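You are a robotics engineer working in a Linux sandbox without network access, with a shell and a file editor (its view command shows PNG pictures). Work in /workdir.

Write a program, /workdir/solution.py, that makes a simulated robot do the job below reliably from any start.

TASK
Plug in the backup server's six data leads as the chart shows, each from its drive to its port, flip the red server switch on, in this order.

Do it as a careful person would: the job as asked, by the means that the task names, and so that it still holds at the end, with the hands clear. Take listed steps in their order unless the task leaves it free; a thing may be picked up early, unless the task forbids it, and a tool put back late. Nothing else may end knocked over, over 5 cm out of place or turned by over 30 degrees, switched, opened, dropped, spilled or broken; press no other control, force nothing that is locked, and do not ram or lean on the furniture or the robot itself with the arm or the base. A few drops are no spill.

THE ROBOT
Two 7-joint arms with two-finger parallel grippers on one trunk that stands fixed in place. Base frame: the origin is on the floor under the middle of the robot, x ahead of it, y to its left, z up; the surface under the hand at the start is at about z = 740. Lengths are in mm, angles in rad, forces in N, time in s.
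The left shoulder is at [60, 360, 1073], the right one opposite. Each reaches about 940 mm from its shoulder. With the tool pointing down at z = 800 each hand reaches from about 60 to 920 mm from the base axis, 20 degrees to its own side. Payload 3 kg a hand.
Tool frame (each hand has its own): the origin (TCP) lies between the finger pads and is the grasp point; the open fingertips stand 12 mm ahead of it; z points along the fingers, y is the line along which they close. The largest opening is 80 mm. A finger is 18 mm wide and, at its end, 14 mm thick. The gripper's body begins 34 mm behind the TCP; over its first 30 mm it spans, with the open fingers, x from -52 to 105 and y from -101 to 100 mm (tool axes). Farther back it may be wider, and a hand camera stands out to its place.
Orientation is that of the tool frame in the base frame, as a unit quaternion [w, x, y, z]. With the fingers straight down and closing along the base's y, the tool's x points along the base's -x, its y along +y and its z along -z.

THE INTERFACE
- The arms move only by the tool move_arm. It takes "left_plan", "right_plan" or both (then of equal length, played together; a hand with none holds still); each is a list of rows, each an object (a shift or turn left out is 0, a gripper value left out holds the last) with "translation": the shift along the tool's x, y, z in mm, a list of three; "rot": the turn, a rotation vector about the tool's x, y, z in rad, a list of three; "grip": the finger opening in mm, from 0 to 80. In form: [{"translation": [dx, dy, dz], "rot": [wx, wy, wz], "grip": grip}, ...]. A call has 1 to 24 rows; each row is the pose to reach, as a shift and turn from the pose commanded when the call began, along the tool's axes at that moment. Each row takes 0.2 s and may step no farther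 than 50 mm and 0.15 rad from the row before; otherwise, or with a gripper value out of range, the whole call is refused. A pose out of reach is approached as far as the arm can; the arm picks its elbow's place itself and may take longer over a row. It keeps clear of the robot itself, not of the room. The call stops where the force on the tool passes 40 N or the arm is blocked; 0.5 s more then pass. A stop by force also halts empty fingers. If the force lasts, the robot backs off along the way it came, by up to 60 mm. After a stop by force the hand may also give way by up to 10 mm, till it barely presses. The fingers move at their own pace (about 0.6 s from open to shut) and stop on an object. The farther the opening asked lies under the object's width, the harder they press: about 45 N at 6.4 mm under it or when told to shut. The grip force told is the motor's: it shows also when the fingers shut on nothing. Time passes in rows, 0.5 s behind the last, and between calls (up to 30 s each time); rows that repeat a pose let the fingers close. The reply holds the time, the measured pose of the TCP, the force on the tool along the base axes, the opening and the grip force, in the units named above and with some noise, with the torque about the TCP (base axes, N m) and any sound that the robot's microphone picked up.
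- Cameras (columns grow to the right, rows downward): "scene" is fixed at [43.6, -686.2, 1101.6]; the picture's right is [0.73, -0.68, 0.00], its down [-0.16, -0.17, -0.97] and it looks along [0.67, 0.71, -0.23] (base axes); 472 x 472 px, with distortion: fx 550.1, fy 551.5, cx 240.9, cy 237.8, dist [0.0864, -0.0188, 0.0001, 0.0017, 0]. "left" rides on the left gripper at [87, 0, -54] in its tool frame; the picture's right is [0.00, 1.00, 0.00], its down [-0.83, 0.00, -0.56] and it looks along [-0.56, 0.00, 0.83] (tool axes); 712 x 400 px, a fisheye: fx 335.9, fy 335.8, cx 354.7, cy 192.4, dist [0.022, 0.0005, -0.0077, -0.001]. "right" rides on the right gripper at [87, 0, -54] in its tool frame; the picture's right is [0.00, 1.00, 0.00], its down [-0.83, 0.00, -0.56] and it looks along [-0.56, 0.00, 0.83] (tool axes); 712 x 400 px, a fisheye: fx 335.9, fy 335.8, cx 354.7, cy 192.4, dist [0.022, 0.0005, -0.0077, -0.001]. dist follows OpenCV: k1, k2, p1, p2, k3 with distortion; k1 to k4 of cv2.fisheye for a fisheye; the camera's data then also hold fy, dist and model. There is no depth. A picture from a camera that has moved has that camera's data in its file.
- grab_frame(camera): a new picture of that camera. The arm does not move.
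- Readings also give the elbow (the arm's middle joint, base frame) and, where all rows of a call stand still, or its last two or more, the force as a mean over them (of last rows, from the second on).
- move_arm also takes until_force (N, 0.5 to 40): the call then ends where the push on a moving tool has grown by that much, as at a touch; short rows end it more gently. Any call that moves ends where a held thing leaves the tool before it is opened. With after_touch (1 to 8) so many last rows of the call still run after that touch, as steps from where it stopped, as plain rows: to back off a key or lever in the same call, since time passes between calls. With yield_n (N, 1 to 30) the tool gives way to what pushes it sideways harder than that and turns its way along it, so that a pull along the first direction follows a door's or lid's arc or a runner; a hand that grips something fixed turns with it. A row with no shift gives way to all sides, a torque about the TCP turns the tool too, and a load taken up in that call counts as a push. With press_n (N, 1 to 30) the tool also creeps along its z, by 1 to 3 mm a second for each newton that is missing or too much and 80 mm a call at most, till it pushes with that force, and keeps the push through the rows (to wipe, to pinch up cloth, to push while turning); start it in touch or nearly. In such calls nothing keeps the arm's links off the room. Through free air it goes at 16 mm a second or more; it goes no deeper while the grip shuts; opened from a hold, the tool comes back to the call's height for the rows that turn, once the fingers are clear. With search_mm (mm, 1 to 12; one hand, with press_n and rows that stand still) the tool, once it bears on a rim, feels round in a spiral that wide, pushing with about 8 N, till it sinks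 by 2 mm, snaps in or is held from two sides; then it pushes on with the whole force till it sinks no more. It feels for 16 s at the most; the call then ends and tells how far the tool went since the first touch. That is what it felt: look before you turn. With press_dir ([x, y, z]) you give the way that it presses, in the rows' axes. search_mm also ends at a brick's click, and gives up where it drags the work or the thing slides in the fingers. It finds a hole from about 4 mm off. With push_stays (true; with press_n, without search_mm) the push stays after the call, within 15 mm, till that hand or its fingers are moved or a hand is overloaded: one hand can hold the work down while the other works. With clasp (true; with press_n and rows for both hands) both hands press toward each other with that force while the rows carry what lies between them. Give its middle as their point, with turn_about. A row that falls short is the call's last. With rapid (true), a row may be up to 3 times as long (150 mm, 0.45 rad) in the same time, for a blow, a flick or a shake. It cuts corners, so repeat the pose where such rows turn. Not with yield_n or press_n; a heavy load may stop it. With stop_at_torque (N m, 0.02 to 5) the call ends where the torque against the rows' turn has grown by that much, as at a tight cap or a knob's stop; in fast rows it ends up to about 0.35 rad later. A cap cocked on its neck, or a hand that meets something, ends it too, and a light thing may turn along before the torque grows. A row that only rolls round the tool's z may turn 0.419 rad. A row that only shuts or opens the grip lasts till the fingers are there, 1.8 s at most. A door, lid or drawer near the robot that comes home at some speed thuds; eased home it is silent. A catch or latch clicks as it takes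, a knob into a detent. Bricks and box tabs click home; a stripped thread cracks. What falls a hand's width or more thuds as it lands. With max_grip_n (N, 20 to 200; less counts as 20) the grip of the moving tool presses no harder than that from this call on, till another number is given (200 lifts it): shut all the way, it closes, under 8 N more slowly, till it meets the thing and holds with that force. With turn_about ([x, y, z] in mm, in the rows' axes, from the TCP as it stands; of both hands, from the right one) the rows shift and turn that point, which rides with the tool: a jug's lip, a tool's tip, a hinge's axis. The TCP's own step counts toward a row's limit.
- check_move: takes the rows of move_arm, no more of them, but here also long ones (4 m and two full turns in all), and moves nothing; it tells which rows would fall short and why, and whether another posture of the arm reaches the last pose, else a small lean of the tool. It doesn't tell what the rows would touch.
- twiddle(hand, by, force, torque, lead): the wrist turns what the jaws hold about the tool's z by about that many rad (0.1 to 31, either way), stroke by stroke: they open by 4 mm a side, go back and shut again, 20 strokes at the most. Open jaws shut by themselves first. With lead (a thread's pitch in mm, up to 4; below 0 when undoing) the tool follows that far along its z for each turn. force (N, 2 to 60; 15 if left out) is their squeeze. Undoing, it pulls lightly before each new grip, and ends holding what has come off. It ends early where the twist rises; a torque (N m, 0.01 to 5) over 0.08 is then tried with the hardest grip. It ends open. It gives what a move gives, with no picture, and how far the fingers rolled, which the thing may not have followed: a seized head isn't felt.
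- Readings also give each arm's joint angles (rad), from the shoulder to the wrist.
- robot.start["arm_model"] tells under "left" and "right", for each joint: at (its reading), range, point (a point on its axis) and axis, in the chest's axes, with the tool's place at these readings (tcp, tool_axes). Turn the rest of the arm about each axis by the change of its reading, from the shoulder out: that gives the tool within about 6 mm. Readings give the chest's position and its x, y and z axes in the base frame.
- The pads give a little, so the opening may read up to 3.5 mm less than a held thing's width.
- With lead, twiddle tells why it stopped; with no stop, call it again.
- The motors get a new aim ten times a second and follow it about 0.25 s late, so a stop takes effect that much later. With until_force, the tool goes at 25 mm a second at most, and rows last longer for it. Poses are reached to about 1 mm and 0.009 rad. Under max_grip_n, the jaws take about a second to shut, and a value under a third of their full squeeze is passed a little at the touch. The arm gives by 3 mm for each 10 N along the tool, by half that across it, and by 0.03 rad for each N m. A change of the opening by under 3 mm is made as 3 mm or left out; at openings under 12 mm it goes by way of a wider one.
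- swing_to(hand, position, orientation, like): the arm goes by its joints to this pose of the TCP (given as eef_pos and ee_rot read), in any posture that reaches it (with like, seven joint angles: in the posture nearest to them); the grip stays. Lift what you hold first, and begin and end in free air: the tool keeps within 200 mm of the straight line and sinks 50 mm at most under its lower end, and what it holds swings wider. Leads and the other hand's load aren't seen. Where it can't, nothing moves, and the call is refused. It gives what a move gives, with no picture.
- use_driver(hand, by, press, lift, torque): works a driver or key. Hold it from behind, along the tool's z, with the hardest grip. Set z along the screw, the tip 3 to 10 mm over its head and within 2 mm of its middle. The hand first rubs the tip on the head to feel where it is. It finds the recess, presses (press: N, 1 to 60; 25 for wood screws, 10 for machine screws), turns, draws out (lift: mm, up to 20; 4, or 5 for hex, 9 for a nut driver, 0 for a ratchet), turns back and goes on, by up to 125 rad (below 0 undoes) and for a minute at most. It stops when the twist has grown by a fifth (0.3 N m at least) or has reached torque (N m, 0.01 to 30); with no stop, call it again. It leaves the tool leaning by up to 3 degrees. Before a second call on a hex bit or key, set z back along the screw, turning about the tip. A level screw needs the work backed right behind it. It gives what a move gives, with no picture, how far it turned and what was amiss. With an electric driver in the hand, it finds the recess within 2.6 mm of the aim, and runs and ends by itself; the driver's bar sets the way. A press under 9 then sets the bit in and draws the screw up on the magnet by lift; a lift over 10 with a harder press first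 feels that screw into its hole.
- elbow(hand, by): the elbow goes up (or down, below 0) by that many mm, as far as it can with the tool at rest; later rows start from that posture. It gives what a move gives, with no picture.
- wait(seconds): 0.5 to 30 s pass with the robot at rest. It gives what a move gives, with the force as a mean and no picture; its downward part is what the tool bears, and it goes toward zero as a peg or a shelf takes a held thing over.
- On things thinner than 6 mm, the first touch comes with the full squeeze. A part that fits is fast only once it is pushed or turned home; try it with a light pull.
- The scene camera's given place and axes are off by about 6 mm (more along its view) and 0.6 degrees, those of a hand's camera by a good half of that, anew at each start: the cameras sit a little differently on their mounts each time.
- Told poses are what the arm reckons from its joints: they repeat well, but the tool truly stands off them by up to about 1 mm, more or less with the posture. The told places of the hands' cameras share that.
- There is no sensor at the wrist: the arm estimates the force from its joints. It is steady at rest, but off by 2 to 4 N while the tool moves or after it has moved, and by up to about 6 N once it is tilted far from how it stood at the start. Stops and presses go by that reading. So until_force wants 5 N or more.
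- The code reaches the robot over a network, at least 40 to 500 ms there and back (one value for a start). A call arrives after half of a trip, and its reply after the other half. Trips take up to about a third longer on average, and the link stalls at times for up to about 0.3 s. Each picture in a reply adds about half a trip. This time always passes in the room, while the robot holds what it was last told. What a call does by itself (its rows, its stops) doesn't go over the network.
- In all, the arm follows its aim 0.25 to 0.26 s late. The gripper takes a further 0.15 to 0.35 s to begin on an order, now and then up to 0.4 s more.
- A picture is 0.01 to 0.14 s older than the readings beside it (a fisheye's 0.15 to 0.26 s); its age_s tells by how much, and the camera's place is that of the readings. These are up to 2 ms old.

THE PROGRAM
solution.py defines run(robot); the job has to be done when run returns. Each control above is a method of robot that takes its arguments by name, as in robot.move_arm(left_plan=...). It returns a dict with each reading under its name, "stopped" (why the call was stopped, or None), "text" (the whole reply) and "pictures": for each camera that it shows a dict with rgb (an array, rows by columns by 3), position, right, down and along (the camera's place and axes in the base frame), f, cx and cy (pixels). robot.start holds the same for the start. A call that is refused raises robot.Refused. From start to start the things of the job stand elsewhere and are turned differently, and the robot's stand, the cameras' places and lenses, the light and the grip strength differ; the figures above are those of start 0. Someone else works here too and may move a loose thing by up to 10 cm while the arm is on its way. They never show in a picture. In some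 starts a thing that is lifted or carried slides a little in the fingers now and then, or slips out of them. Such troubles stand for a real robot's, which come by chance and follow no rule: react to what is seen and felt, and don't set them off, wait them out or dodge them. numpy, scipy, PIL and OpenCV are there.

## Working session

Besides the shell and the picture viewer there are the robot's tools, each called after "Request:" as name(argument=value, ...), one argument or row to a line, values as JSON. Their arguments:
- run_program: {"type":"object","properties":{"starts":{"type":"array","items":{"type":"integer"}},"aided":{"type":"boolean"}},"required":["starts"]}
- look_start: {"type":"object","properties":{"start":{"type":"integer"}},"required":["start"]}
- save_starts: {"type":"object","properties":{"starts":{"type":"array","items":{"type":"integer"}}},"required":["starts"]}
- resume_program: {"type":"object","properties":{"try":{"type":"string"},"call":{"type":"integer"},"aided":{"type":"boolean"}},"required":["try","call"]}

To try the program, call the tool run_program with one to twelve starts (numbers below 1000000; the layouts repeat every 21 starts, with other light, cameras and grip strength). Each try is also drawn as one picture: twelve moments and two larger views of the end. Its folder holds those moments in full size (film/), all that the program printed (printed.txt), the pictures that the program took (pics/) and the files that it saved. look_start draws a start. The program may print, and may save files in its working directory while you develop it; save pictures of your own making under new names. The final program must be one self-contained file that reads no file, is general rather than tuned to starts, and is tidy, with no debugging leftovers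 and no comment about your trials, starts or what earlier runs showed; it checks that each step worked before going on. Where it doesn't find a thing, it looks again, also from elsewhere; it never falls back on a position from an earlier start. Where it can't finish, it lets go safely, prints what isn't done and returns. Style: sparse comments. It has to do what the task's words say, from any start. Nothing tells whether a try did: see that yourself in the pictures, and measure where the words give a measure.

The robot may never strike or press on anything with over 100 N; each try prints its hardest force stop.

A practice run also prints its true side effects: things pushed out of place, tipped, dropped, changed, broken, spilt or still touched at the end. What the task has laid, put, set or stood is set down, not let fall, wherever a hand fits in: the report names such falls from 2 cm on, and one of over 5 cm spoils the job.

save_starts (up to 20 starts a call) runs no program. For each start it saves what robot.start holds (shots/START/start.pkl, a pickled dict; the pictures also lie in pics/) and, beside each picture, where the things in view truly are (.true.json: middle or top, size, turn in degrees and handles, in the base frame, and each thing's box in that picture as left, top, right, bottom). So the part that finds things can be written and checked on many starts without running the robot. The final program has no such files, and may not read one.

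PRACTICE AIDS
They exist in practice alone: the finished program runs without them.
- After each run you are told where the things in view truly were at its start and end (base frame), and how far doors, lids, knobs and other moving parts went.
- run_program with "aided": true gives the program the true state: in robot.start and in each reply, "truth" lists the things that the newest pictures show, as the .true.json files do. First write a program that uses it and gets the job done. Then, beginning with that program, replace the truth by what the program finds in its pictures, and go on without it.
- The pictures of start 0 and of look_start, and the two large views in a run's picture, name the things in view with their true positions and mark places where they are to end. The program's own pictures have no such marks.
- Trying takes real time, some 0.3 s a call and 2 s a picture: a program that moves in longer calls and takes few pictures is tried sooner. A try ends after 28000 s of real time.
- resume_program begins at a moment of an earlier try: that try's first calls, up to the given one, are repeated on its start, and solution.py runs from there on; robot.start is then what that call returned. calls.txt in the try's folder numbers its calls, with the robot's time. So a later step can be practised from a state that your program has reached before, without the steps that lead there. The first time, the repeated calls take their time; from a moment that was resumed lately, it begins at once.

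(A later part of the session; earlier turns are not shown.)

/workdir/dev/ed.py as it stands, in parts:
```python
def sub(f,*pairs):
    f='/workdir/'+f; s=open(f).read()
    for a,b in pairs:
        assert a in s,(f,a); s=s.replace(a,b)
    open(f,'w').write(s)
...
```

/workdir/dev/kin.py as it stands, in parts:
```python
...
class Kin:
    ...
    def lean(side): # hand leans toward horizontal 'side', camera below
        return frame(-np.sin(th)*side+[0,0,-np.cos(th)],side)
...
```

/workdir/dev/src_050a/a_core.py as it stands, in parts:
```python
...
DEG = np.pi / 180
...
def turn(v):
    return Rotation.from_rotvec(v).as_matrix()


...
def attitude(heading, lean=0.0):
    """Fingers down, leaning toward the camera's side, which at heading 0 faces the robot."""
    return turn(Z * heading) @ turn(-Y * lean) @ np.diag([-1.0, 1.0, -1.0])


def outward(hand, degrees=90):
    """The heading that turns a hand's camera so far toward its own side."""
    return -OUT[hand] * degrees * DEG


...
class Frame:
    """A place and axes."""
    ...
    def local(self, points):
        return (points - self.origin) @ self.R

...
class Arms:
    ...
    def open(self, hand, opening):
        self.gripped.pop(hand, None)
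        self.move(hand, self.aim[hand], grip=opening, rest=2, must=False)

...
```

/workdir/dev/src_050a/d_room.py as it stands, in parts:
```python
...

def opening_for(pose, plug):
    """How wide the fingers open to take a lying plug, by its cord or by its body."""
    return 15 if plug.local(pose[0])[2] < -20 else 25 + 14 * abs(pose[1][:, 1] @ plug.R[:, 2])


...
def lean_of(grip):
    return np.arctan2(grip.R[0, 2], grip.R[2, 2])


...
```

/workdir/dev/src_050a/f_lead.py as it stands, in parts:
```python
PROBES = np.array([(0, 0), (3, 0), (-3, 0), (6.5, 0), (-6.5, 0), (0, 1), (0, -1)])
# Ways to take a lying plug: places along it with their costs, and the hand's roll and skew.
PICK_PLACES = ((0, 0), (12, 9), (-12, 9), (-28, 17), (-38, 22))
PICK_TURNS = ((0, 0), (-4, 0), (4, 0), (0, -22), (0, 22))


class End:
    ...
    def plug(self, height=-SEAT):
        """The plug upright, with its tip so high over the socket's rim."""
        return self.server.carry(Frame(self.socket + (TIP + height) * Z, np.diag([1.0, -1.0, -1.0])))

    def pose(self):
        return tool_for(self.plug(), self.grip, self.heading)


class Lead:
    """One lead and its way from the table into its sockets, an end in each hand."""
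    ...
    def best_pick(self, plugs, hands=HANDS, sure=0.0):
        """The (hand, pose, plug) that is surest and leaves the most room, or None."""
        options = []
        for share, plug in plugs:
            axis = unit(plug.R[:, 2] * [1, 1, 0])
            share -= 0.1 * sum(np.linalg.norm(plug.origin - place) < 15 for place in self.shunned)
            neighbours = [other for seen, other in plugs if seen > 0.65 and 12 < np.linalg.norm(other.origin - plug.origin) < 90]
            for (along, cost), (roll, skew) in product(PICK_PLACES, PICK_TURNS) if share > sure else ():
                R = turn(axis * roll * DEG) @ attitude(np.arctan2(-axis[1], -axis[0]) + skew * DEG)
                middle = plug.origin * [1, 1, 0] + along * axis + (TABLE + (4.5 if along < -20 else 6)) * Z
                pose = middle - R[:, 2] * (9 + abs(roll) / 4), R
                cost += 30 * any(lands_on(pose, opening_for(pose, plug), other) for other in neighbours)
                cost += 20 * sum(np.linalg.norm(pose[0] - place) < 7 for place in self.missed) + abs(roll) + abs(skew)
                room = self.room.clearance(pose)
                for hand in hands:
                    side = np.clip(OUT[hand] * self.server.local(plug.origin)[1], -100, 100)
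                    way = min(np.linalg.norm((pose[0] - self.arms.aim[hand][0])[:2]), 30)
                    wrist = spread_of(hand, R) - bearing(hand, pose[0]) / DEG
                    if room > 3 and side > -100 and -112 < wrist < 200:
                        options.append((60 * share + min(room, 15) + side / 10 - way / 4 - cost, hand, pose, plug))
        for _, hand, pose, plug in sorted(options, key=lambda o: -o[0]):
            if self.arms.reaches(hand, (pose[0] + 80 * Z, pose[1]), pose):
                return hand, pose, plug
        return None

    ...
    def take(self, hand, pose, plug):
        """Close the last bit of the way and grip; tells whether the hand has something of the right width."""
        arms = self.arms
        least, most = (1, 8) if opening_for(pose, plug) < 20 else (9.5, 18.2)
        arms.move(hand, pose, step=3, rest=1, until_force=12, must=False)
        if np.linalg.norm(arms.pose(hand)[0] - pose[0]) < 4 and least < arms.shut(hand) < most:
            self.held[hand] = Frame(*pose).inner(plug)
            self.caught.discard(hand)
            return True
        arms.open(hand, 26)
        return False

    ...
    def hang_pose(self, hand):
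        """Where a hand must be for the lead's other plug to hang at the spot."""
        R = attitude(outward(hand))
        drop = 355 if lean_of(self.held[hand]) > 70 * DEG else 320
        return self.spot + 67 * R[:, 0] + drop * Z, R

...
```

```bash
cd /workdir; python3 - <<'E'
exec(open('dev/ed.py').read())
sub('src/f_lead.py',
('''# Ways to take a lying plug: places along it with their costs, and the hand's roll and skew.
PICK_PLACES = ((0, 0), (12, 9), (-12, 9), (-28, 17), (-38, 22))
PICK_TURNS = ((0, 0), (-4, 0), (4, 0), (0, -22), (0, 22))
''','''# Ways to take a lying plug: a place along it with its cost, and the hand's roll, skew and lean.
PICK_PLACES = ((0, 0), (12, 9), (-12, 9), (-28, 17), (-38, 22), (-55, 40))
PICK_TURNS = [(-4, 0, 0), (4, 0, 0), *product([0], (0, -22, 22, -45, 45), (0, -25))]
PICK_WAYS = [(*place, *turns) for place, turns in product(PICK_PLACES, PICK_TURNS) if place[0] < -30 or abs(turns[1]) < 30]
'''),
('''            for (along, cost), (roll, skew) in product(PICK_PLACES, PICK_TURNS) if share > sure else ():
                R = turn(axis * roll * DEG) @ attitude(np.arctan2(-axis[1], -axis[0]) + skew * DEG)
''','''            for along, cost, roll, skew, lean in PICK_WAYS if share > sure else ():
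                R = turn(axis * roll * DEG) @ attitude(np.arctan2(-axis[1], -axis[0]) + skew * DEG, lean * DEG)
'''),
("(9 + abs(roll) / 4), R","(9 + abs(roll) / 4 + abs(lean) / 8), R"),
("""                cost += 20 * sum(np.linalg.norm(pose[0] - place) < 7 for place in self.missed) + abs(roll) + abs(skew)
""","""                cost += 20 * sum(np.linalg.norm(pose[0] - place) < 7 for place in self.missed)
                cost += abs(roll) + abs(skew) + abs(lean)
"""),
("(1, 8) if opening_for(pose, plug) < 20 else","(1, 8) if by_cord(pose, plug) else"),
('''        R = attitude(outward(hand))
        drop = 355 if lean_of(self.held[hand]) > 70 * DEG else 320
''','''        R, held = attitude(outward(hand)), self.held[hand]
        drop = (355 if lean_of(held) > 70 * DEG else 320) + min(held.local(0)[2] + 20, 0)
'''))
sub('src/d_room.py',('''def opening_for(pose, plug):
    """How wide the fingers open to take a lying plug, by its cord or by its body."""
    return 15 if plug.local(pose[0])[2] < -20 else 25 + 14 * abs(pose[1][:, 1] @ plug.R[:, 2])
''','''def by_cord(pose, plug):
    return plug.local(Frame(*pose)(9 * Z))[2] < -20


def opening_for(pose, plug):
    """How wide the fingers open to take a lying plug, by its cord or by its body."""
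    return (15 if by_cord(pose, plug) else 25) + 14 * abs(pose[1][:, 1] @ plug.R[:, 2])
'''))
E
sed -i "s/'hd',round(heading_of(R)\/DEG),/'hd',round(heading_of(R)\/DEG),'ln',round(np.arccos(-R[2,2])\/DEG),/" /tmp/pk.py; python3 /tmp/pk.py runs/049_start79/13[35]l* runs/049_start79/147* runs/049_start79/161*; grep -n "rhome_in\|rpick" runs/049_start100/log.txt runs/048_start58/log.txt | cut -c1-150 | head -30
```

```text
runs/049_start79/133l_rsearch.pk [(0.96, array([569., 107.])), (0.94, array([608., 106.]))]
   [569. 107.] along -55.0 hd 48 ln 0 open 15 room 13 0.32
   [569. 107.] along -55.0 hd 48 ln 0 open 15 room 13 0.32
   [569. 107.] along -38.0 hd 48 ln 4 open 15 room 4 0.32
   [608. 106.] along -33.0 hd 56 ln 25 open 20 room 12 0.31
runs/049_start79/135l_rhome_in.pk [(0.96, array([568., 107.])), (0.96, array([607., 107.]))]
   [568. 107.] along -55.0 hd 45 ln 0 open 15 room 8 0.31
   [568. 107.] along -55.0 hd 45 ln 0 open 15 room 8 0.31
   [607. 107.] along -33.0 hd 52 ln 25 open 20 room 5 0.31
   [607. 107.] along -43.0 hd 52 ln 25 open 20 room 10 0.31
runs/049_start79/147l_rhome_in.pk [(0.99, array([607., 107.])), (0.96, array([568., 107.]))]
   [568. 107.] along -55.0 hd 44 ln 0 open 15 room 7 0.31
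   [568. 107.] along -55.0 hd 44 ln 0 open 15 room 7 0.3
   [568. 107.] along -38.0 hd 89 ln 0 open 25 room 12 0.3
   [607. 107.] along -33.0 hd 51 ln 25 open 20 room 4 0.3
runs/049_start79/161l_rhome_in.pk [(0.95, array([607., 107.])), (0.88, array([568., 107.]))]
   [568. 107.] along -55.0 hd 46 ln 0 open 15 room 11 0.3
   [607. 107.] along -33.0 hd 54 ln 25 open 20 room 10 0.3
   [568. 107.] along -55.0 hd 46 ln 0 open 15 room 11 0.3
   [607. 107.] along -43.0 hd 54 ln 25 open 20 room 15 0.31
runs/049_start100/log.txt:522: 832.2 rpick swin l p[ 470  350 1070] hd0 ln8 w30.3 F[ 1 -1  1] el[  36  362 1399] q[ 0.  -0.3 -0.   2.4  0.   1.2  0. ]
runs/049_start100/log.txt:523: 833.1 rpick swin r p[ 470 -428 1070] hd0 ln8 w25.2 F[ 2  1 -1] el[  40 -355 1399] q[-0.2 -0.3  0.   2.4 -0.   1.2 -0.2]
runs/049_start100/log.txt:526: 838.4 rpick swin l p[ 594  136 1040] hd48 ln0 w30.3 F[-1  1  0] el[ 169  310 1377] q[ 0.5  0.1 -0.1  2.   0.   1.   1.2
runs/049_start100/log.txt:527: 839.7 rpick move l p[ 594  136 1040] hd48 ln0 w25.2 F[-2  1  0] el[ 169  310 1377] q[ 0.5  0.1 -0.1  2.   0.   1.   1.2
runs/049_start100/log.txt:528: 841.8 rhome_in move l p[594 137 833] hd48 ln0 w25.2 F[-1 -1  1] el[ 253  267 1319] q[ 0.5  0.5 -0.1  2.1  0.1  0.6  1.2
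runs/049_start100/log.txt:530: 844.9 rpick move l p[595 136 775] hd67 ln0 w15.1 F[-1 -2  0] el[ 278  245 1287] q[ 0.5  0.6 -0.1  2.1  0.1  0.5  1.5] 
runs/049_start100/log.txt:531: 847.0 rpick move l p[596 136 764] hd67 ln0 w15.1 F[ 0 -1  1] el[ 283  243 1281] q[ 0.5  0.6 -0.1  2.1  0.2  0.5  1.4] s
runs/049_start100/log.txt:532: 848.5 rpick move l p[596 136 764] hd67 ln0 w26.2 F[ 0 -1  0] el[ 283  243 1281] q[ 0.5  0.6 -0.1  2.1  0.2  0.5  1.4] 
runs/049_start100/log.txt:533: 850.0 rhome_in move l p[594 136 834] hd67 ln0 w26.2 F[-1 -3  2] el[ 250  258 1318] q[ 0.5  0.5 -0.1  2.1  0.1  0.6  1.5
runs/049_start100/log.txt:535: 853.3 rpick move l p[596 136 775] hd66 ln0 w15.1 F[-1  0  0] el[ 278  245 1287] q[ 0.5  0.6 -0.1  2.1  0.2  0.5  1.4] 
runs/049_start100/log.txt:536: 855.7 rpick move l p[596 136 753] hd66 ln0 w15.1 F[ 0 -1  1] el[ 288  240 1274] q[ 0.5  0.7 -0.1  2.1  0.2  0.4  1.4] 
runs/049_start100/log.txt:537: 857.4 rpick move l p[596 136 753] hd66 ln0 w2.2 F[ 0 -1  1] el[ 288  240 1274] q[ 0.5  0.7 -0.1  2.1  0.2  0.4  1.4] 
runs/048_start58/log.txt:451: 683.4 rpick swin l p[ 470  350 1070] hd0 ln8 w30.0 F[ 0 -1  2] el[  36  359 1399] q[ 0.  -0.3  0.   2.4  0.   1.2  0. ] 
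runs/048_start58/log.txt:452: 684.2 rpick swin r p[ 470 -427 1070] hd-0 ln8 w26.0 F[-1  0  0] el[  40 -355 1399] q[-0.2 -0.3  0.   2.4 -0.   1.2 -0.2]
runs/048_start58/log.txt:455: 689.2 rhome_in swin l p[ 575  111 1040] hd76 ln0 w30.0 F[ 2  0 -1] el[ 160  305 1379] q[ 0.7  0.1 -0.2  2.   0.   1.   1
runs/048_start58/log.txt:456: 690.2 rhome_in move l p[ 575  111 1040] hd76 ln0 w25.1 F[ 2  0 -1] el[ 160  305 1379] q[ 0.7  0.1 -0.2  2.   0.   1.   1
runs/048_start58/log.txt:457: 692.2 rhome_in move l p[574 112 835] hd76 ln0 w25.1 F[0 0 1] el[ 239  249 1323] q[ 0.6  0.4 -0.2  2.1  0.1  0.6  1.7] 
runs/048_start58/log.txt:459: 694.7 rpick move l p[574 113 778] hd73 ln0 w30.0 F[1 1 2] el[ 267  236 1293] q[ 0.6  0.6 -0.1  2.1  0.2  0.5  1.6] 
runs/048_start58/log.txt:460: 697.0 rpick move l p[575 112 765] hd73 ln2 w30.0 F[ 1 -2  3] el[ 276  238 1286] q[ 0.5  0.6 -0.1  2.1  0.2  0.4  1.6] st
runs/048_start58/log.txt:461: 698.8 rpick move l p[575 112 765] hd73 ln2 w26.0 F[ 1 -2  4] el[ 275  238 1286] q[ 0.5  0.6 -0.1  2.1  0.2  0.4  1.6] 
runs/048_start58/log.txt:462: 700.2 rpick move l p[575 111 764] hd73 ln2 w46.2 F[ 1 -1  4] el[ 276  238 1285] q[ 0.5  0.6 -0.1  2.1  0.2  0.4  1.6] 
runs/048_start58/log.txt:463: 701.1 rpick move l p[574 113 776] hd73 ln1 w46.2 F[-1 -1  0] el[ 267  233 1292] q[ 0.6  0.6 -0.1  2.1  0.2  0.5  1.6] 
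runs/048_start58/log.txt:464: 702.5 rpick move l p[592 135 774] hd73 ln1 w15.0 F[0 0 1] el[ 276  241 1287] q[ 0.6  0.6 -0.1  2.1  0.2  0.5  1.6] 
runs/048_start58/log.txt:465: 704.4 rpick move l p[592 134 764] hd73 ln0 w15.0 F[1 0 3] el[ 281  240 1281] q[ 0.5  0.6 -0.1  2.1  0.2  0.5  1.6] stopp
runs/048_start58/log.txt:466: 706.2 rpick move l p[593 134 764] hd73 ln1 w26.0 F[1 0 3] el[ 280  238 1281] q[ 0.5  0.6 -0.1  2.1  0.2  0.5  1.6] 
runs/048_start58/log.txt:475: 736.4 rpick swin l p[ 470  350 1070] hd-0 ln8 w30.0 F[ 2 -1  0] el[  35  360 1399] q[ 0.  -0.3  0.   2.4  0.   1.2  0. ]
runs/048_start58/log.txt:476: 737.1 rpick swin r p[ 470 -427 1070] hd-0 ln8 w30.0 F[-1 -2 -1] el[  41 -355 1399] q[-0.2 -0.3  0.   2.4 -0.   1.2 -0.1]
runs/048_start58/log.txt:479: 742.1 rhome_in swin l p[ 575  112 1040] hd76 ln0 w30.0 F[ 0  0 -1] el[ 160  305 1379] q[ 0.7  0.1 -0.2  2.   0.   1.   1
runs/048_start58/log.txt:480: 743.1 rhome_in move l p[ 575  112 1040] hd76 ln0 w25.1 F[ 0  0 -1] el[ 160  305 1379] q[ 0.7  0.1 -0.2  2.   0.   1.   1
runs/048_start58/log.txt:481: 745.1 rhome_in move l p[575 112 835] hd76 ln0 w25.1 F[ 0 -1  1] el[ 239  249 1323] q[ 0.6  0.4 -0.2  2.1  0.1  0.6  1.7]
```

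```bash
cd /workdir; cat dev/build.sh; cat > dev/forced.py <<'E'
_WAYS={'blue':(-55,0,0,0,0),'white':(0,0,0,0,-25),'green':(-38,0,0,45,0),'yellow':(-38,0,0,22,-25),'red':(-55,0,0,-45,-25),'purple':(0,0,0,22,0)}
_ALL=list(PICK_WAYS); _pick=Lead.pick
def _forced(self):
    self.n=getattr(self,'n',0)+1
    PICK_WAYS[:]=[w[:1]+(w[1]+200,)+w[2:] for w in _ALL]+[_WAYS[self.colour]] if self.n<2 else _ALL
    return _pick(self)
Lead.pick=_forced
_run=run
def run(robot):
    try: _run(robot)
    except Exception: print(_tb.format_exc()[-900:])
E
dev/build.sh dev/forced.py
```

```text
#!/bin/bash
cd /workdir; cat src/*.py dev/rec.py "$@" > solution.py; python3 -m py_compile solution.py
```

Request:
run_program(
  starts=[63,65],
  aided=true,
)

```text
start 63: the program ran to its end; ended at 1539 s after 861 calls; force stops 0; side effects: none; picture: runs/050_start63/film.png
truly, at the start (base frame, mm): red data lead middle [552.0, 209.0, 743.0]; red plug middle [449.0, 239.0, 746.0], turned -98.0 degrees; red plug middle [442.0, 192.0, 746.0], turned -98.0 degrees; yellow data lead middle [603.0, -272.0, 743.0]; yellow plug middle [510.0, -216.0, 746.0], turned -112.0 degrees; yellow plug middle [493.0, -261.0, 746.0], turned -112.0 degrees; green data lead middle [682.0, 455.0, 744.0]; green plug middle [603.0, 533.0, 746.0], turned -125.0 degrees; green plug middle [587.0, 499.0, 746.0], turned -128.0 degrees; blue data lead middle [778.0, -306.0, 743.0]; blue plug middle [669.0, -317.0, 746.0], turned -71.0 degrees; blue plug middle [684.0, -363.0, 746.0], turned -71.0 degrees; white data lead middle [703.0, 378.0, 744.0]; white plug middle [597.0, 381.0, 746.0], turned -78.0 degrees; white plug middle [597.0, 341.0, 746.0], turned -84.0 degrees; purple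 data lead middle [582.0, -53.0, 743.0]
truly, at the end (base frame, mm): red data lead middle [737.0, 108.0, 866.0]; red plug middle [639.0, 94.0, 792.0], turned 179.0 degrees; red plug middle [778.0, 132.0, 870.0], turned 177.0 degrees; yellow data lead middle [729.0, -3.0, 887.0]; yellow plug middle [777.0, 92.0, 870.0], turned 179.0 degrees; yellow plug middle [638.0, 14.0, 792.0], turned 179.0 degrees; green data lead middle [712.0, 136.0, 909.0]; green plug middle [640.0, 134.0, 792.0], turned -1.0 degrees; green plug middle [776.0, 52.0, 870.0], turned -1.0 degrees; blue data lead middle [711.0, 4.0, 832.0]; blue plug middle [776.0, 12.0, 870.0], turned 1.0 degrees; blue plug middle [637.0, -66.0, 792.0], turned 1.0 degrees; white data lead middle [743.0, 55.0, 871.0]; white plug middle [639.0, 54.0, 792.0], turned -179.0 degrees; white plug middle [776.0, -28.0, 870.0], turned 0.0 degrees; purple data lead middle [727.0, 1.0, 884.0]
truly, parts that move: red server switch turns from 0 (shut) to 26 (open) degrees: -0 at the start, -0 to -0 on the way, -0 at the end
All six leads are plugged in, and the server is on.

start 65: the program ran to its end; ended at 2025 s after 1035 calls; force stops 1, the hardest at 40 N; side effects: none; picture: runs/050_start65/film.png
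truly, at the start (base frame, mm): red data lead middle [596.0, 181.0, 745.0]; red plug middle [487.0, 166.0, 746.0], turned -68.0 degrees; red plug middle [505.0, 121.0, 746.0], turned -69.0 degrees; yellow data lead middle [599.0, -449.0, 743.0]; yellow plug middle [506.0, -392.0, 746.0], turned -109.0 degrees; yellow plug middle [490.0, -437.0, 746.0], turned -109.0 degrees; green data lead middle [748.0, 328.0, 743.0]; green plug middle [640.0, 344.0, 746.0], turned -86.0 degrees; green plug middle [643.0, 296.0, 746.0], turned -86.0 degrees; blue data lead middle [657.0, -529.0, 743.0]; blue plug middle [550.0, -507.0, 746.0], turned -89.0 degrees; blue plug middle [550.0, -555.0, 746.0], turned -89.0 degrees; white data lead middle [628.0, 209.0, 743.0]; white plug middle [544.0, 279.0, 746.0], turned -116.0 degrees; white plug middle [522.0, 236.0, 746.0], turned -114.0 degrees; purple data lead middle [642.0, -323.0, 743.0]
truly, at the end (base frame, mm): red data lead middle [672.0, -10.0, 924.0]; red plug middle [756.0, 26.0, 870.0], turned -180.0 degrees; red plug middle [619.0, -14.0, 792.0], turned -180.0 degrees; yellow data lead middle [666.0, -76.0, 920.0]; yellow plug middle [619.0, -94.0, 792.0], turned 0.0 degrees; yellow plug middle [755.0, -14.0, 870.0], turned 180.0 degrees; green data lead middle [668.0, -33.0, 916.0]; green plug middle [757.0, -53.0, 870.0], turned 179.0 degrees; green plug middle [618.0, 26.0, 792.0], turned 178.0 degrees; blue data lead middle [691.0, -100.0, 829.0]; blue plug middle [756.0, -93.0, 871.0], turned 0.0 degrees; blue plug middle [619.0, -174.0, 792.0], turned 2.0 degrees; white data lead middle [722.0, -54.0, 866.0]; white plug middle [619.0, -54.0, 792.0], turned -178.0 degrees; white plug middle [757.0, -133.0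, 870.0], turned 1.0 degrees; purple data lead middle [709.0, -104.0, 880.0]
All six leads are plugged in, and the server is on.
```

```bash
cd /workdir; cat dev/ov.sh; dev/ov.sh 050; for r in runs/050_start63 runs/050_start65; do echo == $r; grep -n "LEAD\|SETBACK\|pick move" $r/log.txt | grep -v "w25\.\|w24\.[89]" | cut -c1-100; done
```

```text
#!/bin/bash
# overview of runs: dev/ov.sh 037
cd /workdir; for d in runs/$1*; do echo "== $d"; grep -n -E "# (LEAD|SETBACK|SHOWN.*False)|MOVED|leant|would meet|heard: (pop|thud)|stopped.*(limit|blocked|asked)" $d/log.txt | grep -v "switch_on" | sed -E 's/el\[[^]]*\] q\[[^]]*\]//; s/stops so far[^|]*//; s/; the commanded pose.*//; s/\(the readings[^)]*\)//' | cut -c1-210 | awk '/LEAD/{sub(/ +# LEAD /,""); printf "%s ",$0; n=1; next} {if(n)print ""; n=0; print} END{print ""}' | head -${2:-40}; done
== runs/050_start63
15:blue 122:white 243:green 
313:   # SETBACK catch the hanging green plug was missed
339:   # SETBACK catch the hanging green plug was missed
365:   # SETBACK catch the hanging green plug was missed
388: 724.4 gpick move l p[446 160 764] hd-1 ln0 w24.6 F[2 0 1]  stopped in row 8 (left hand): the force on the tool changed by as much as was asked
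498:yellow 605:red 723:purple 
== runs/050_start65
15:blue 128:white 246:green 348:yellow 458:red 
510:1009.0 rlet_hang move l p[ 400  111 1090] hd-90 ln25 w1.8 F[-1  1 -1]  heard: thud | stopped in row 7 (right hand): the held thing left the tool
511:1009.0 rlet_hang move r p[ 400 -110 1090] hd90 ln25 w0.0 F[-2  0  1]  heard: thud | stopped in row 7 (right hand): the held thing left the tool
512:   # SETBACK let_hang the plug slipped out of the right hand
549:   # SETBACK catch the hanging red plug was missed
586:   # SETBACK catch the hanging red plug was missed
623:   # SETBACK catch the hanging red plug was missed
695:   # SETBACK catch the hanging red plug was missed
732:   # SETBACK catch the hanging red plug was missed
734:1422.6 rset_down move l p[470  50 944] hd1 ln1 w1.8 F[0 2 2]  stopped in row 4 (left hand): the force on the tool changed by as much as was asked (hand on the other arm)
735:1424.8 rset_down move l p[470  50 944] hd1 ln1 w50.4 F[0 3 2]  heard: thud
737:1431.7 rrise move l p[ 468   49 1046] hd0 ln0 w50.4 F[0 0 0]  left hand out of reach, approached as far as the arm can: row 7 (row 7: the arm would meet the other arm; short by 24.0 mm and 0.0 rad)
751:purple 877:red 
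== runs/050_start63
15:   # LEAD blue
24:  56.8 bpick move r p[ 721 -300  775] hd19 ln0 w15.5 F[-1  2  0] el[ 339 -338 1241] q[ 0.1  0.8  
25:  59.3 bpick move r p[ 721 -300  754] hd19 ln0 w15.5 F[0 0 0] el[ 347 -338 1227] q[ 0.1  0.8  0. 
26:  61.0 bpick move r p[ 721 -300  754] hd19 ln0 w2.4 F[0 0 0] el[ 347 -338 1228] q[ 0.1  0.8  0.  
122:   # LEAD white
128: 233.8 wpick move l p[ 604  381 1040] hd11 ln25 w26.0 F[ 1 -1 -1] el[ 228  370 1353] q[-0.1  0.3
131: 239.3 wpick move l p[603 382 779] hd12 ln25 w26.0 F[-1  0 -1] el[ 320  375 1269] q[-0.1  0.7  0
132: 241.9 wpick move l p[603 382 757] hd12 ln25 w26.0 F[ 1  1 -1] el[ 329  376 1257] q[-0.1  0.7  0
133: 243.7 wpick move l p[603 382 757] hd12 ln25 w16.1 F[ 1  1 -1] el[ 329  376 1257] q[-0.1  0.7  0
243:   # LEAD green
278: 490.4 gpick move l p[575 378 755] hd-89 ln0 w2.5 F[-2 -1  5] el[ 292  376 1303] q[-0.1  0.5  0.
313:   # SETBACK catch the hanging green plug was missed
339:   # SETBACK catch the hanging green plug was missed
365:   # SETBACK catch the hanging green plug was missed
384: 716.7 gpick move l p[ 446  159 1040] hd-4 ln0 w24.6 F[1 0 2] el[  46  365 1399] q[ 0.5 -0.3  0.
387: 722.1 gpick move l p[446 160 776] hd-1 ln0 w24.6 F[1 0 2] el[ 226  277 1342] q[ 0.5  0.3  0.   
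388: 724.4 gpick move l p[446 160 764] hd-1 ln0 w24.6 F[2 0 1] el[ 235  271 1334] q[ 0.5  0.4  0.   
394: 735.4 gpick move l p[503 107 777] hd77 ln0 w24.6 F[0 1 1] el[ 236  234 1317] q[ 0.7  0.5 -0.1  
395: 737.9 gpick move l p[504 108 755] hd77 ln0 w24.6 F[ 0 -1  2] el[ 249  227 1304] q[ 0.7  0.5 -0.
396: 739.5 gpick move l p[504 108 755] hd77 ln0 w16.1 F[ 0 -1  2] el[ 249  227 1304] q[ 0.7  0.5 -0.
498:   # LEAD yellow
504: 924.8 ypick move r p[ 534 -270 1040] hd7 ln25 w26.0 F[0 0 0] el[ 174 -342 1379] q[0.1 0.1 0.1 2
507: 930.1 ypick move r p[ 534 -269  778] hd8 ln25 w20.0 F[-1  0  0] el[ 291 -321 1300] q[0.2 0.5 0.
508: 932.7 ypick move r p[ 534 -268  756] hd8 ln25 w20.0 F[-1  0  0] el[ 303 -319 1288] q[0.2 0.6 0.
509: 934.4 ypick move r p[ 534 -268  756] hd8 ln25 w2.4 F[-1  0  0] el[ 303 -319 1288] q[0.2 0.6 0. 
605:   # LEAD red
616:1114.3 rpick move l p[508 229 758] hd-51 ln25 w0.0 F[2 0 5] el[ 277  274 1301] q[ 0.4  0.5 -0.  
617:1116.6 rpick move l p[508 229 759] hd-51 ln25 w26.0 F[ 0 -2 -1] el[ 277  274 1301] q[ 0.4  0.5 -
622:1125.0 rpick move l p[499 184 778] hd-51 ln25 w26.0 F[ 0  0 -1] el[ 266  265 1308] q[ 0.4  0.5  
623:1127.6 rpick move l p[499 183 756] hd-51 ln25 w26.0 F[ 0  1 -1] el[ 277  260 1295] q[ 0.4  0.6  
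624:1129.7 rpick move l p[499 183 756] hd-51 ln25 w2.4 F[ 0  1 -1] el[ 277  260 1295] q[ 0.4  0.6  0
723:   # LEAD purple
729:1316.3 ppick move r p[ 477  -86 1040] hd26 ln0 w26.0 F[-2  0 -1] el[  99 -332 1396] q[ 0.5 -0.1 
732:1321.8 ppick move r p[478 -86 777] hd27 ln0 w30.0 F[-1  0  1] el[ 239 -246 1322] q[ 0.6  0.4  0.
733:1324.3 ppick move r p[478 -86 755] hd27 ln0 w30.0 F[ 0 -1 -1] el[ 251 -238 1308] q[ 0.6  0.5  0.
734:1326.1 ppick move r p[478 -86 755] hd27 ln0 w16.2 F[ 0  0 -1] el[ 251 -238 1308] q[ 0.6  0.5  0.
== runs/050_start65
15:   # LEAD blue
21:  62.0 bpick move r p[ 606 -440 1040] hd1 ln0 w24.7 F[-3  1 -1] el[ 155 -374 1385] q[-0.1  0.  -0
24:  68.3 bpick move r p[ 606 -506  776] hd0 ln0 w14.8 F[-2  1  0] el[ 293 -415 1295] q[-0.2  0.6 -0
25:  71.0 bpick move r p[ 606 -506  755] hd1 ln0 w14.8 F[-4  0  4] el[ 303 -418 1283] q[-0.2  0.6 -0
26:  73.0 bpick move r p[ 606 -506  755] hd1 ln0 w2.6 F[-2  3  6] el[ 303 -419 1283] q[-0.2  0.6 -0.
128:   # LEAD white
134: 273.7 wpick move l p[ 548  276 1040] hd-26 ln25 w26.0 F[ 1  0 -1] el[ 178  322 1375] q[ 0.5  0.
137: 280.0 wpick move l p[549 277 779] hd-25 ln25 w26.0 F[ 1  1 -1] el[ 284  268 1292] q[ 0.5  0.6 -
138: 282.7 wpick move l p[549 277 757] hd-25 ln25 w26.0 F[ 0  0 -1] el[ 294  265 1280] q[ 0.5  0.6 -
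139: 284.7 wpick move l p[549 276 757] hd-25 ln25 w16.1 F[ 0  0 -1] el[ 294  265 1280] q[ 0.5  0.6 -
246:   # LEAD green
252: 511.3 gpick move l p[ 678  347 1040] hd50 ln0 w26.0 F[0 2 0] el[ 214  358 1361] q[ 0.   0.2  0.
255: 517.5 gpick move l p[678 346 776] hd49 ln0 w26.0 F[0 1 0] el[ 321  349 1269] q[ 0.1  0.7 -0.   
256: 520.3 gpick move l p[678 347 754] hd49 ln0 w26.0 F[0 0 0] el[ 331  349 1256] q[ 0.1  0.7 -0.   
257: 522.4 gpick move l p[678 347 754] hd49 ln0 w1.8 F[0 0 0] el[ 330  349 1256] q[ 0.1  0.7 -0.   1
348:   # LEAD yellow
357: 719.5 ypick move r p[ 549 -397  778] hd10 ln25 w20.0 F[-1  0 -1] el[ 297 -348 1297] q[ 0.1  0.6
358: 722.2 ypick move r p[ 549 -397  756] hd10 ln25 w20.0 F[-1 -1  1] el[ 308 -348 1285] q[ 0.1  0.6
359: 724.2 ypick move r p[ 549 -397  756] hd10 ln25 w2.1 F[-1 -1  1] el[ 308 -348 1285] q[ 0.1  0.6 
458:   # LEAD red
471: 942.8 rpick move l p[424 104 756] hd143 ln25 w1.8 F[0 1 0] el[ 308  392 1283] q[ 2.8 -0.7 -2.4 
512:   # SETBACK let_hang the plug slipped out of the right hand
549:   # SETBACK catch the hanging red plug was missed
586:   # SETBACK catch the hanging red plug was missed
623:   # SETBACK catch the hanging red plug was missed
695:   # SETBACK catch the hanging red plug was missed
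732:   # SETBACK catch the hanging red plug was missed
751:   # LEAD purple
760:1500.2 ppick move r p[ 535 -338  777] hd17 ln0 w29.9 F[-2 -1  0] el[ 261 -351 1330] q[ 0.   0.4 
761:1503.0 ppick move r p[ 534 -338  755] hd17 ln0 w29.9 F[-2  0 -1] el[ 277 -351 1317] q[ 0.   0.5 
762:1504.9 ppick move r p[ 535 -338  755] hd17 ln0 w16.1 F[-2  0 -1] el[ 277 -351 1317] q[ 0.   0.5 
877:   # LEAD red
883:1730.0 rpick move l p[ 471   64 1040] hd4 ln0 w26.0 F[0 1 0] el[ 105  327 1395] q[ 0.6 -0.1  0. 
886:1736.5 rpick move l p[477  67 777] hd-2 ln0 w26.0 F[-1  0  1] el[ 241  242 1318] q[ 0.6  0.5  0.
887:1739.2 rpick move l p[476  67 756] hd-2 ln0 w26.0 F[-1  0  1] el[ 252  234 1305] q[ 0.6  0.5  0.
888:1741.2 rpick move l p[477  67 755] hd-2 ln0 w19.0 F[-1  0  1] el[ 252  234 1305] q[ 0.6  0.5  0.
889:1742.9 rpick move l p[477  67 755] hd-2 ln0 w26.0 F[-1  0  1] el[ 252  234 1305] q[ 0.6  0.5  0.
894:1754.4 rpick move l p[490  22 777] hd65 ln0 w29.9 F[ 0  0 -1] el[ 230  202 1303] q[ 0.8  0.5 -0.
895:1757.2 rpick move l p[490  22 755] hd65 ln0 w29.9 F[-1  1 -1] el[ 239  194 1290] q[ 0.8  0.6 -0.
896:1758.9 rpick move l p[490  22 755] hd65 ln0 w16.1 F[-1  1 -1] el[ 239  194 1290] q[ 0.8  0.6 -0.
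```

```bash
cd /workdir; sed -n 243,385p runs/050_start63/log.txt | sed -E 's/el\[[^]]*\] q\[[^]]*\]//' | cut -c1-170 | grep -v "hanging swin"
```

```text
   # LEAD green
 435.3 gpick swin l p[ 470  383 1070] hd-0 ln8 w25.4 F[ 0  0 -1]  
 436.2 gpick swin r p[ 470 -350 1070] hd0 ln8 w30.0 F[0 2 0]  
   # TABLE 73 [(0.73, [603.0, 407.0], 'd[ 0.2  1.2 -2. ] yaw-31 tilt90/90'), (0.62, [563.0, 432.0], 'd[ 2.8 -0.4 -4.1] yaw89 tilt90/81')]
   # TABLE 74 []
 440.0 gsearch swin l p[374 349 982] hd-0 ln18 w25.4 F[ 1 -2  0]  
 440.9 gsearch move l p[374 350 982] hd-0 ln19 w25.4 F[ 1 -2  0]  
   # TABLE 75 []
 443.6 gsearch swin l p[ 470  383 1070] hd-0 ln8 w25.4 F[ 1 -2  0]  
 445.0 gsearch swin r p[ 375 -350  982] hd0 ln19 w30.0 F[0 0 1]  
 445.9 gsearch move r p[ 376 -351  982] hd0 ln19 w30.0 F[0 0 0]  
   # TABLE 76 []
 448.5 gsearch swin r p[ 470 -350 1070] hd0 ln8 w30.0 F[-2  0  0]  
 450.9 gsearch swin l p[394  79 981] hd0 ln19 w25.4 F[ 0  0 -1]  
 451.8 gsearch move l p[394  79 981] hd0 ln19 w25.4 F[ 0  0 -1]  
   # TABLE 77 [(0.51, [561.0, 442.0], 'd[ 1.2  9.1 -4.1] yaw-82 tilt90/81')]
 455.9 gsearch swin l p[ 470  384 1070] hd-0 ln8 w25.4 F[ 2  0 -1]  
 458.1 gsearch swin r p[396 -80 983] hd-0 ln18 w30.0 F[ 0  2 -1]  
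 459.1 gsearch move r p[396 -80 983] hd-0 ln18 w30.0 F[ 0  2 -1]  
   # TABLE 78 [(0.79, [605.0, 411.0], 'd[ 2.1  5.7 -1.8] yaw-17 tilt90/90'), (0.62, [608.0, 415.0], 'd[ 5.   9.4 -2.4] yaw-20 tilt90/90'), (0.56, [563.0, 441.0], 'd[ 3.  
 462.6 gsearch swin r p[ 470 -350 1070] hd0 ln8 w30.0 F[0 0 0]  
 465.4 gsearch swin l p[654 400 982] hd-0 ln18 w25.4 F[-1  0 -1]  
 466.4 gsearch move l p[654 400 982] hd-0 ln18 w25.4 F[-1  0 -1]  
   # TABLE 79 [(0.68, [604.0, 403.0], 'd[ 1.6 -2.4 -2. ] yaw-39 tilt90/90'), (0.61, [558.0, 435.0], 'd[-2.3  2.4 -4. ] yaw-85 tilt90/81')]
 469.7 gsearch swin l p[ 470  384 1070] hd-0 ln8 w25.4 F[0 1 1]  
 471.9 gsearch swin r p[ 656 -400  982] hd0 ln19 w30.0 F[0 0 0]  
 472.9 gsearch move r p[ 656 -400  983] hd0 ln18 w30.0 F[-1  0  0]  
   # TABLE 80 []
 476.2 gsearch swin r p[ 470 -350 1070] hd0 ln8 w30.0 F[0 0 0]  
 479.9 gpick swin l p[ 586  378 1040] hd-75 ln0 w25.4 F[-1 -1  1]  
 480.9 gpick move l p[ 585  378 1040] hd-75 ln0 w25.4 F[-1  0  1]  
 483.0 ghome_in move l p[585 379 834] hd-75 ln0 w25.4 F[0 1 0]  
   # TABLE 81 [(0.62, [602.0, 405.0], 'd[-0.9 -0.5 -2. ] yaw-31 tilt90/90')]
 486.1 gpick move l p[575 378 776] hd-89 ln0 w25.4 F[2 0 0]  
 488.6 gpick move l p[575 378 756] hd-89 ln0 w25.6 F[ 0 -1  5]  
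 490.4 gpick move l p[575 378 755] hd-89 ln0 w2.5 F[-2 -1  5]  
 495.1 ghoist move l p[ 520  378 1268] hd-90 ln0 w2.5 F[1 0 0]  
 499.3 ghoist move l p[ 400   68 1267] hd-90 ln0 w2.5 F[-2  1  1]  
 503.3 gcatch swin r p[ 430 -200 1010] hd120 ln35 w30.0 F[-1  0  0]  
 504.4 gcatch move r p[ 430 -200 1010] hd120 ln35 w50.0 F[-1  0  0]  
 508.6 ghanging move r p[ 479  -53 1006] hd146 ln43 w50.0 F[-1  0  1]  
 511.6 ghanging move r p[ 452  -80 1005] hd123 ln43 w50.0 F[-1  1  1]  
 514.3 ghanging move r p[ 418  -94 1005] hd100 ln43 w50.0 F[-1  0  0]  
   # shares [0.99, 0.9, 0.95] d[ 0.1  0.4 -0.5] yaw1 tilt2/2
   # HANG 84 [-6. 40. -6.] d[ 0.1  0.4 -0.5] yaw1 tilt2/2 bend [ 5. -0.  0.]
   # TWIST 0
 518.5 gcatch move l p[ 406   26 1273] hd-90 ln0 w2.5 F[ 1  1 -1]  
 521.4 ghanging move r p[ 479  -53 1005] hd146 ln43 w50.0 F[-1  0  0]  
 524.1 ghanging move r p[ 452  -80 1005] hd123 ln43 w50.0 F[-2  0 -1]  
 526.9 ghanging move r p[ 417  -93 1005] hd100 ln43 w50.0 F[-1  0  1]  
   # shares [0.95, 0.81, 0.98] d[-0.1  1.  -0.7] yaw0 tilt2/2
   # HANG 87 [-0. -0. -0.] d[-0.1  1.  -0.7] yaw0 tilt2/2 bend [4. 1. 0.]
   # TWIST 0
 529.4 gcatch swin r p[435 -36 936] hd135 ln48 w50.0 F[-1  0  1]  
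 530.3 gcatch move r p[435 -36 936] hd134 ln48 w50.0 F[-1 -1  1]  
   # NEAR 88 [0.95, 0.8, 0.97, 0.97] d[-0.   0.9 -0.5] yaw0 tilt2/2
 532.9 gcatch move r p[404  -4 938] hd134 ln48 w50.0 F[0 1 0]  
   # AROUND 89 moved [-5.2  0.7  3.3] d[ 0.9  0.2 -0.7] yaw-1 tilt2/2
 535.0 gcatch move r p[399  -1 934] hd133 ln48 w50.0 F[-1 -1  0]  
   # AROUND 90 moved [-8.7  1.4  1.3] d[-0.1  1.6 -0.9] yaw-0 tilt2/2
 537.0 gcatch move r p[392   4 933] hd133 ln48 w50.0 F[-2  0  0]  
   # AROUND 91 moved [-8.4  1.9  2.2] d[-0.2  1.5 -1. ] yaw-0 tilt2/2
 538.8 gcatch move r p[392   4 933] hd133 ln48 w50.0 F[-2  0  0]  
 540.1 gcatch move r p[433 -39 933] hd134 ln48 w50.0 F[-2  0  1]  
   # SETBACK catch the hanging green plug was missed
 541.5 gwithdraw move r p[433 -39 932] hd134 ln48 w50.0 F[-2  0  1]  
 558.5 grise move r p[ 459 -317 1071] hd134 ln48 w50.0 F[ 0  0 -1]  
 563.0 grise swin r p[ 470 -350 1070] hd0 ln8 w50.0 F[0 1 0]  
 567.2 gcatch swin r p[ 430 -200 1010] hd120 ln35 w50.0 F[-1  0  0]  
 568.2 gcatch move r p[ 430 -200 1010] hd120 ln35 w50.0 F[-2  0  0]  
 572.4 ghanging move r p[ 479  -53 1005] hd146 ln43 w50.0 F[-2  0  0]  
 575.2 ghanging move r p[ 453  -79 1005] hd123 ln43 w50.0 F[-1  0  1]  
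 577.9 ghanging move r p[ 417  -93 1005] hd100 ln43 w50.0 F[-2  0  0]  
   # shares [0.94, 0.89, 0.96] d[ 0.   0.9 -1.1] yaw1 tilt2/2
   # HANG 94 [ 0.  1. -2.] d[ 0.   0.9 -1.1] yaw1 tilt2/2 bend [4. 1. 0.]
   # TWIST 0
 580.5 gcatch swin r p[436 -35 935] hd135 ln48 w50.0 F[-1 -1  0]  
 581.5 gcatch move r p[435 -35 935] hd135 ln48 w50.0 F[-1 -1  1]  
   # NEAR 95 [0.95, 0.89, 0.96, 0.98] d[ 0.   0.9 -1.1] yaw0 tilt2/2
 584.0 gcatch move r p[404  -4 936] hd134 ln48 w50.0 F[-1  0  1]  
   # AROUND 96 moved [-5.6  0.6  3. ] d[ 0.7  0.6 -1.1] yaw-0 tilt2/2
 586.0 gcatch move r p[399   1 933] hd134 ln48 w50.0 F[-1  0  1]  
   # AROUND 97 moved [-7.6  0.2  1. ] d[ 0.3  2.  -0.9] yaw-3 tilt2/2
 588.0 gcatch move r p[394   6 932] hd135 ln48 w50.0 F[0 0 1]  
   # AROUND 98 moved [-6.2  0.6  1.5] d[ 0.5  1.  -0.3] yaw-5 tilt2/2
 589.9 gcatch move r p[394   6 932] hd135 ln48 w50.0 F[0 0 1]  
 591.2 gcatch move r p[436 -36 931] hd135 ln48 w50.0 F[-1  0  0]  
   # SETBACK catch the hanging green plug was missed
 592.6 gwithdraw move r p[436 -36 931] hd135 ln48 w50.0 F[-1  0  0]  
 609.6 grise move r p[ 462 -314 1070] hd135 ln48 w50.0 F[-2  1  0]  
 614.1 grise swin r p[ 470 -350 1070] hd0 ln8 w50.0 F[-1  1  0]  
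 618.4 gcatch swin r p[ 430 -200 1010] hd120 ln35 w50.0 F[-1 -1  0]  
 619.3 gcatch move r p[ 430 -200 1010] hd120 ln35 w50.0 F[-1 -1  0]  
 622.2 ghanging move r p[ 479  -53 1005] hd146 ln43 w50.0 F[-1 -1  1]  
 624.9 ghanging move r p[ 452  -79 1005] hd123 ln43 w50.0 F[-1  1  0]  
 627.8 ghanging move r p[ 417  -94 1005] hd100 ln43 w50.0 F[ 0 -1  1]  
   # shares [0.94, 0.82, 0.94] d[ 0.4  0.9 -0.4] yaw0 tilt2/2
   # HANG 101 [ 0.  1. -2.] d[ 0.4  0.9 -0.4] yaw0 tilt2/2 bend [ 5. -0.  0.]
   # TWIST 0
 630.2 gcatch swin r p[435 -35 935] hd134 ln48 w50.0 F[-2 -1  1]  
 631.2 gcatch move r p[435 -36 935] hd134 ln48 w50.0 F[-2 -1  1]  
   # NEAR 102 [0.93, 0.83, 0.93, 0.98] d[ 0.4  1.1 -0.3] yaw-1 tilt2/2
 633.8 gcatch move r p[404  -3 936] hd134 ln48 w50.0 F[0 0 0]  
   # AROUND 103 moved [-5.8  0.4  2.7] d[ 0.1  1.  -1. ] yaw-1 tilt2/2
 635.8 gcatch move r p[400   2 933] hd134 ln48 w50.0 F[-1  0  0]  
   # AROUND 104 moved [-6.8  0.6  1.6] d[ 1.   0.6 -0.5] yaw-3 tilt2/2
 637.8 gcatch move r p[394   6 931] hd135 ln47 w50.0 F[-2 -1  0]  
   # AROUND 105 moved [-10.2   1.5   1.5] d[ 0.7  0.7 -1.1] yaw-2 tilt2/2
 639.8 gcatch move r p[394   6 931] hd135 ln47 w50.0 F[-2 -1  0]  
 641.1 gcatch move r p[437 -37 931] hd135 ln47 w50.0 F[-1  0  0]  
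   # SETBACK catch the hanging green plug was missed
 642.5 gwithdraw move r p[437 -37 931] hd135 ln47 w50.0 F[-1  0  0]  
 659.5 grise move r p[ 463 -314 1070] hd135 ln47 w50.0 F[-2  1  0]  
 664.0 grise swin r p[ 470 -350 1070] hd-0 ln8 w50.0 F[-2  0  1]  
 668.0 gset_down move l p[ 490  160 1000] hd-1 ln0 w2.4 F[ 0 -1 -1]  
 678.0 gset_down move l p[489 161 768] hd-1 ln0 w2.3 F[ 0 -1  0]  
 680.4 gset_down move l p[489 161 768] hd-1 ln0 w49.6 F[0 0 0]  
 681.7 gwithdraw move l p[489 161 768] hd-1 ln0 w49.6 F[ 0 -1  0]  
 691.9 grise move l p[489 160 998] hd-1 ln0 w49.6 F[-1  0  0]  
 703.0 grise move l p[ 490  350 1070] hd-1 ln0 w49.6 F[ 0 -1  0]  
 704.6 grise swin l p[ 470  384 1071] hd0 ln8 w49.6 F[ 0 -2  0]  
 705.9 gwithdraw move r p[ 470 -350 1070] hd0 ln8 w50.0 F[-1  0  0]  
 707.5 grise move r p[ 470 -350 1070] hd0 ln8 w50.0 F[-1  0  0]  
 708.4 grise swin r p[ 470 -350 1070] hd0 ln8 w50.0 F[-1  0  0]  
 709.6 gpick swin l p[ 470  384 1070] hd0 ln8 w49.6 F[ 0 -2  0]  
 710.5 gpick swin r p[ 470 -350 1070] hd0 ln8 w50.0 F[-1  0  0]  
   # TABLE 106 [(0.86, [503.0, 107.0], 'd[-0.  -1.2  0. ] yaw2 tilt90/90'), (0.68, [446.0, 159.0], 'd[ 0.9 -1.2 -1. ] yaw6 tilt90/94')]
   # TABLE 107 [(0.86, [445.0, 159.0], 'd[-0.1 -0.5 -0.8] yaw-3 tilt90/94'), (0.75, [502.0, 106.0], 'd[-1.4 -2.4  0.1] yaw0 tilt90/90')]
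 715.4 gpick swin l p[ 446  159 1039] hd-4 ln0 w49.6 F[1 0 2]  
 716.7 gpick move l p[ 446  159 1040] hd-4 ln0 w24.6 F[1 0 2]  
 718.8 ghome_in move l p[446 159 835] hd-4 ln0 w24.6 F[ 0 -1  0]  
```

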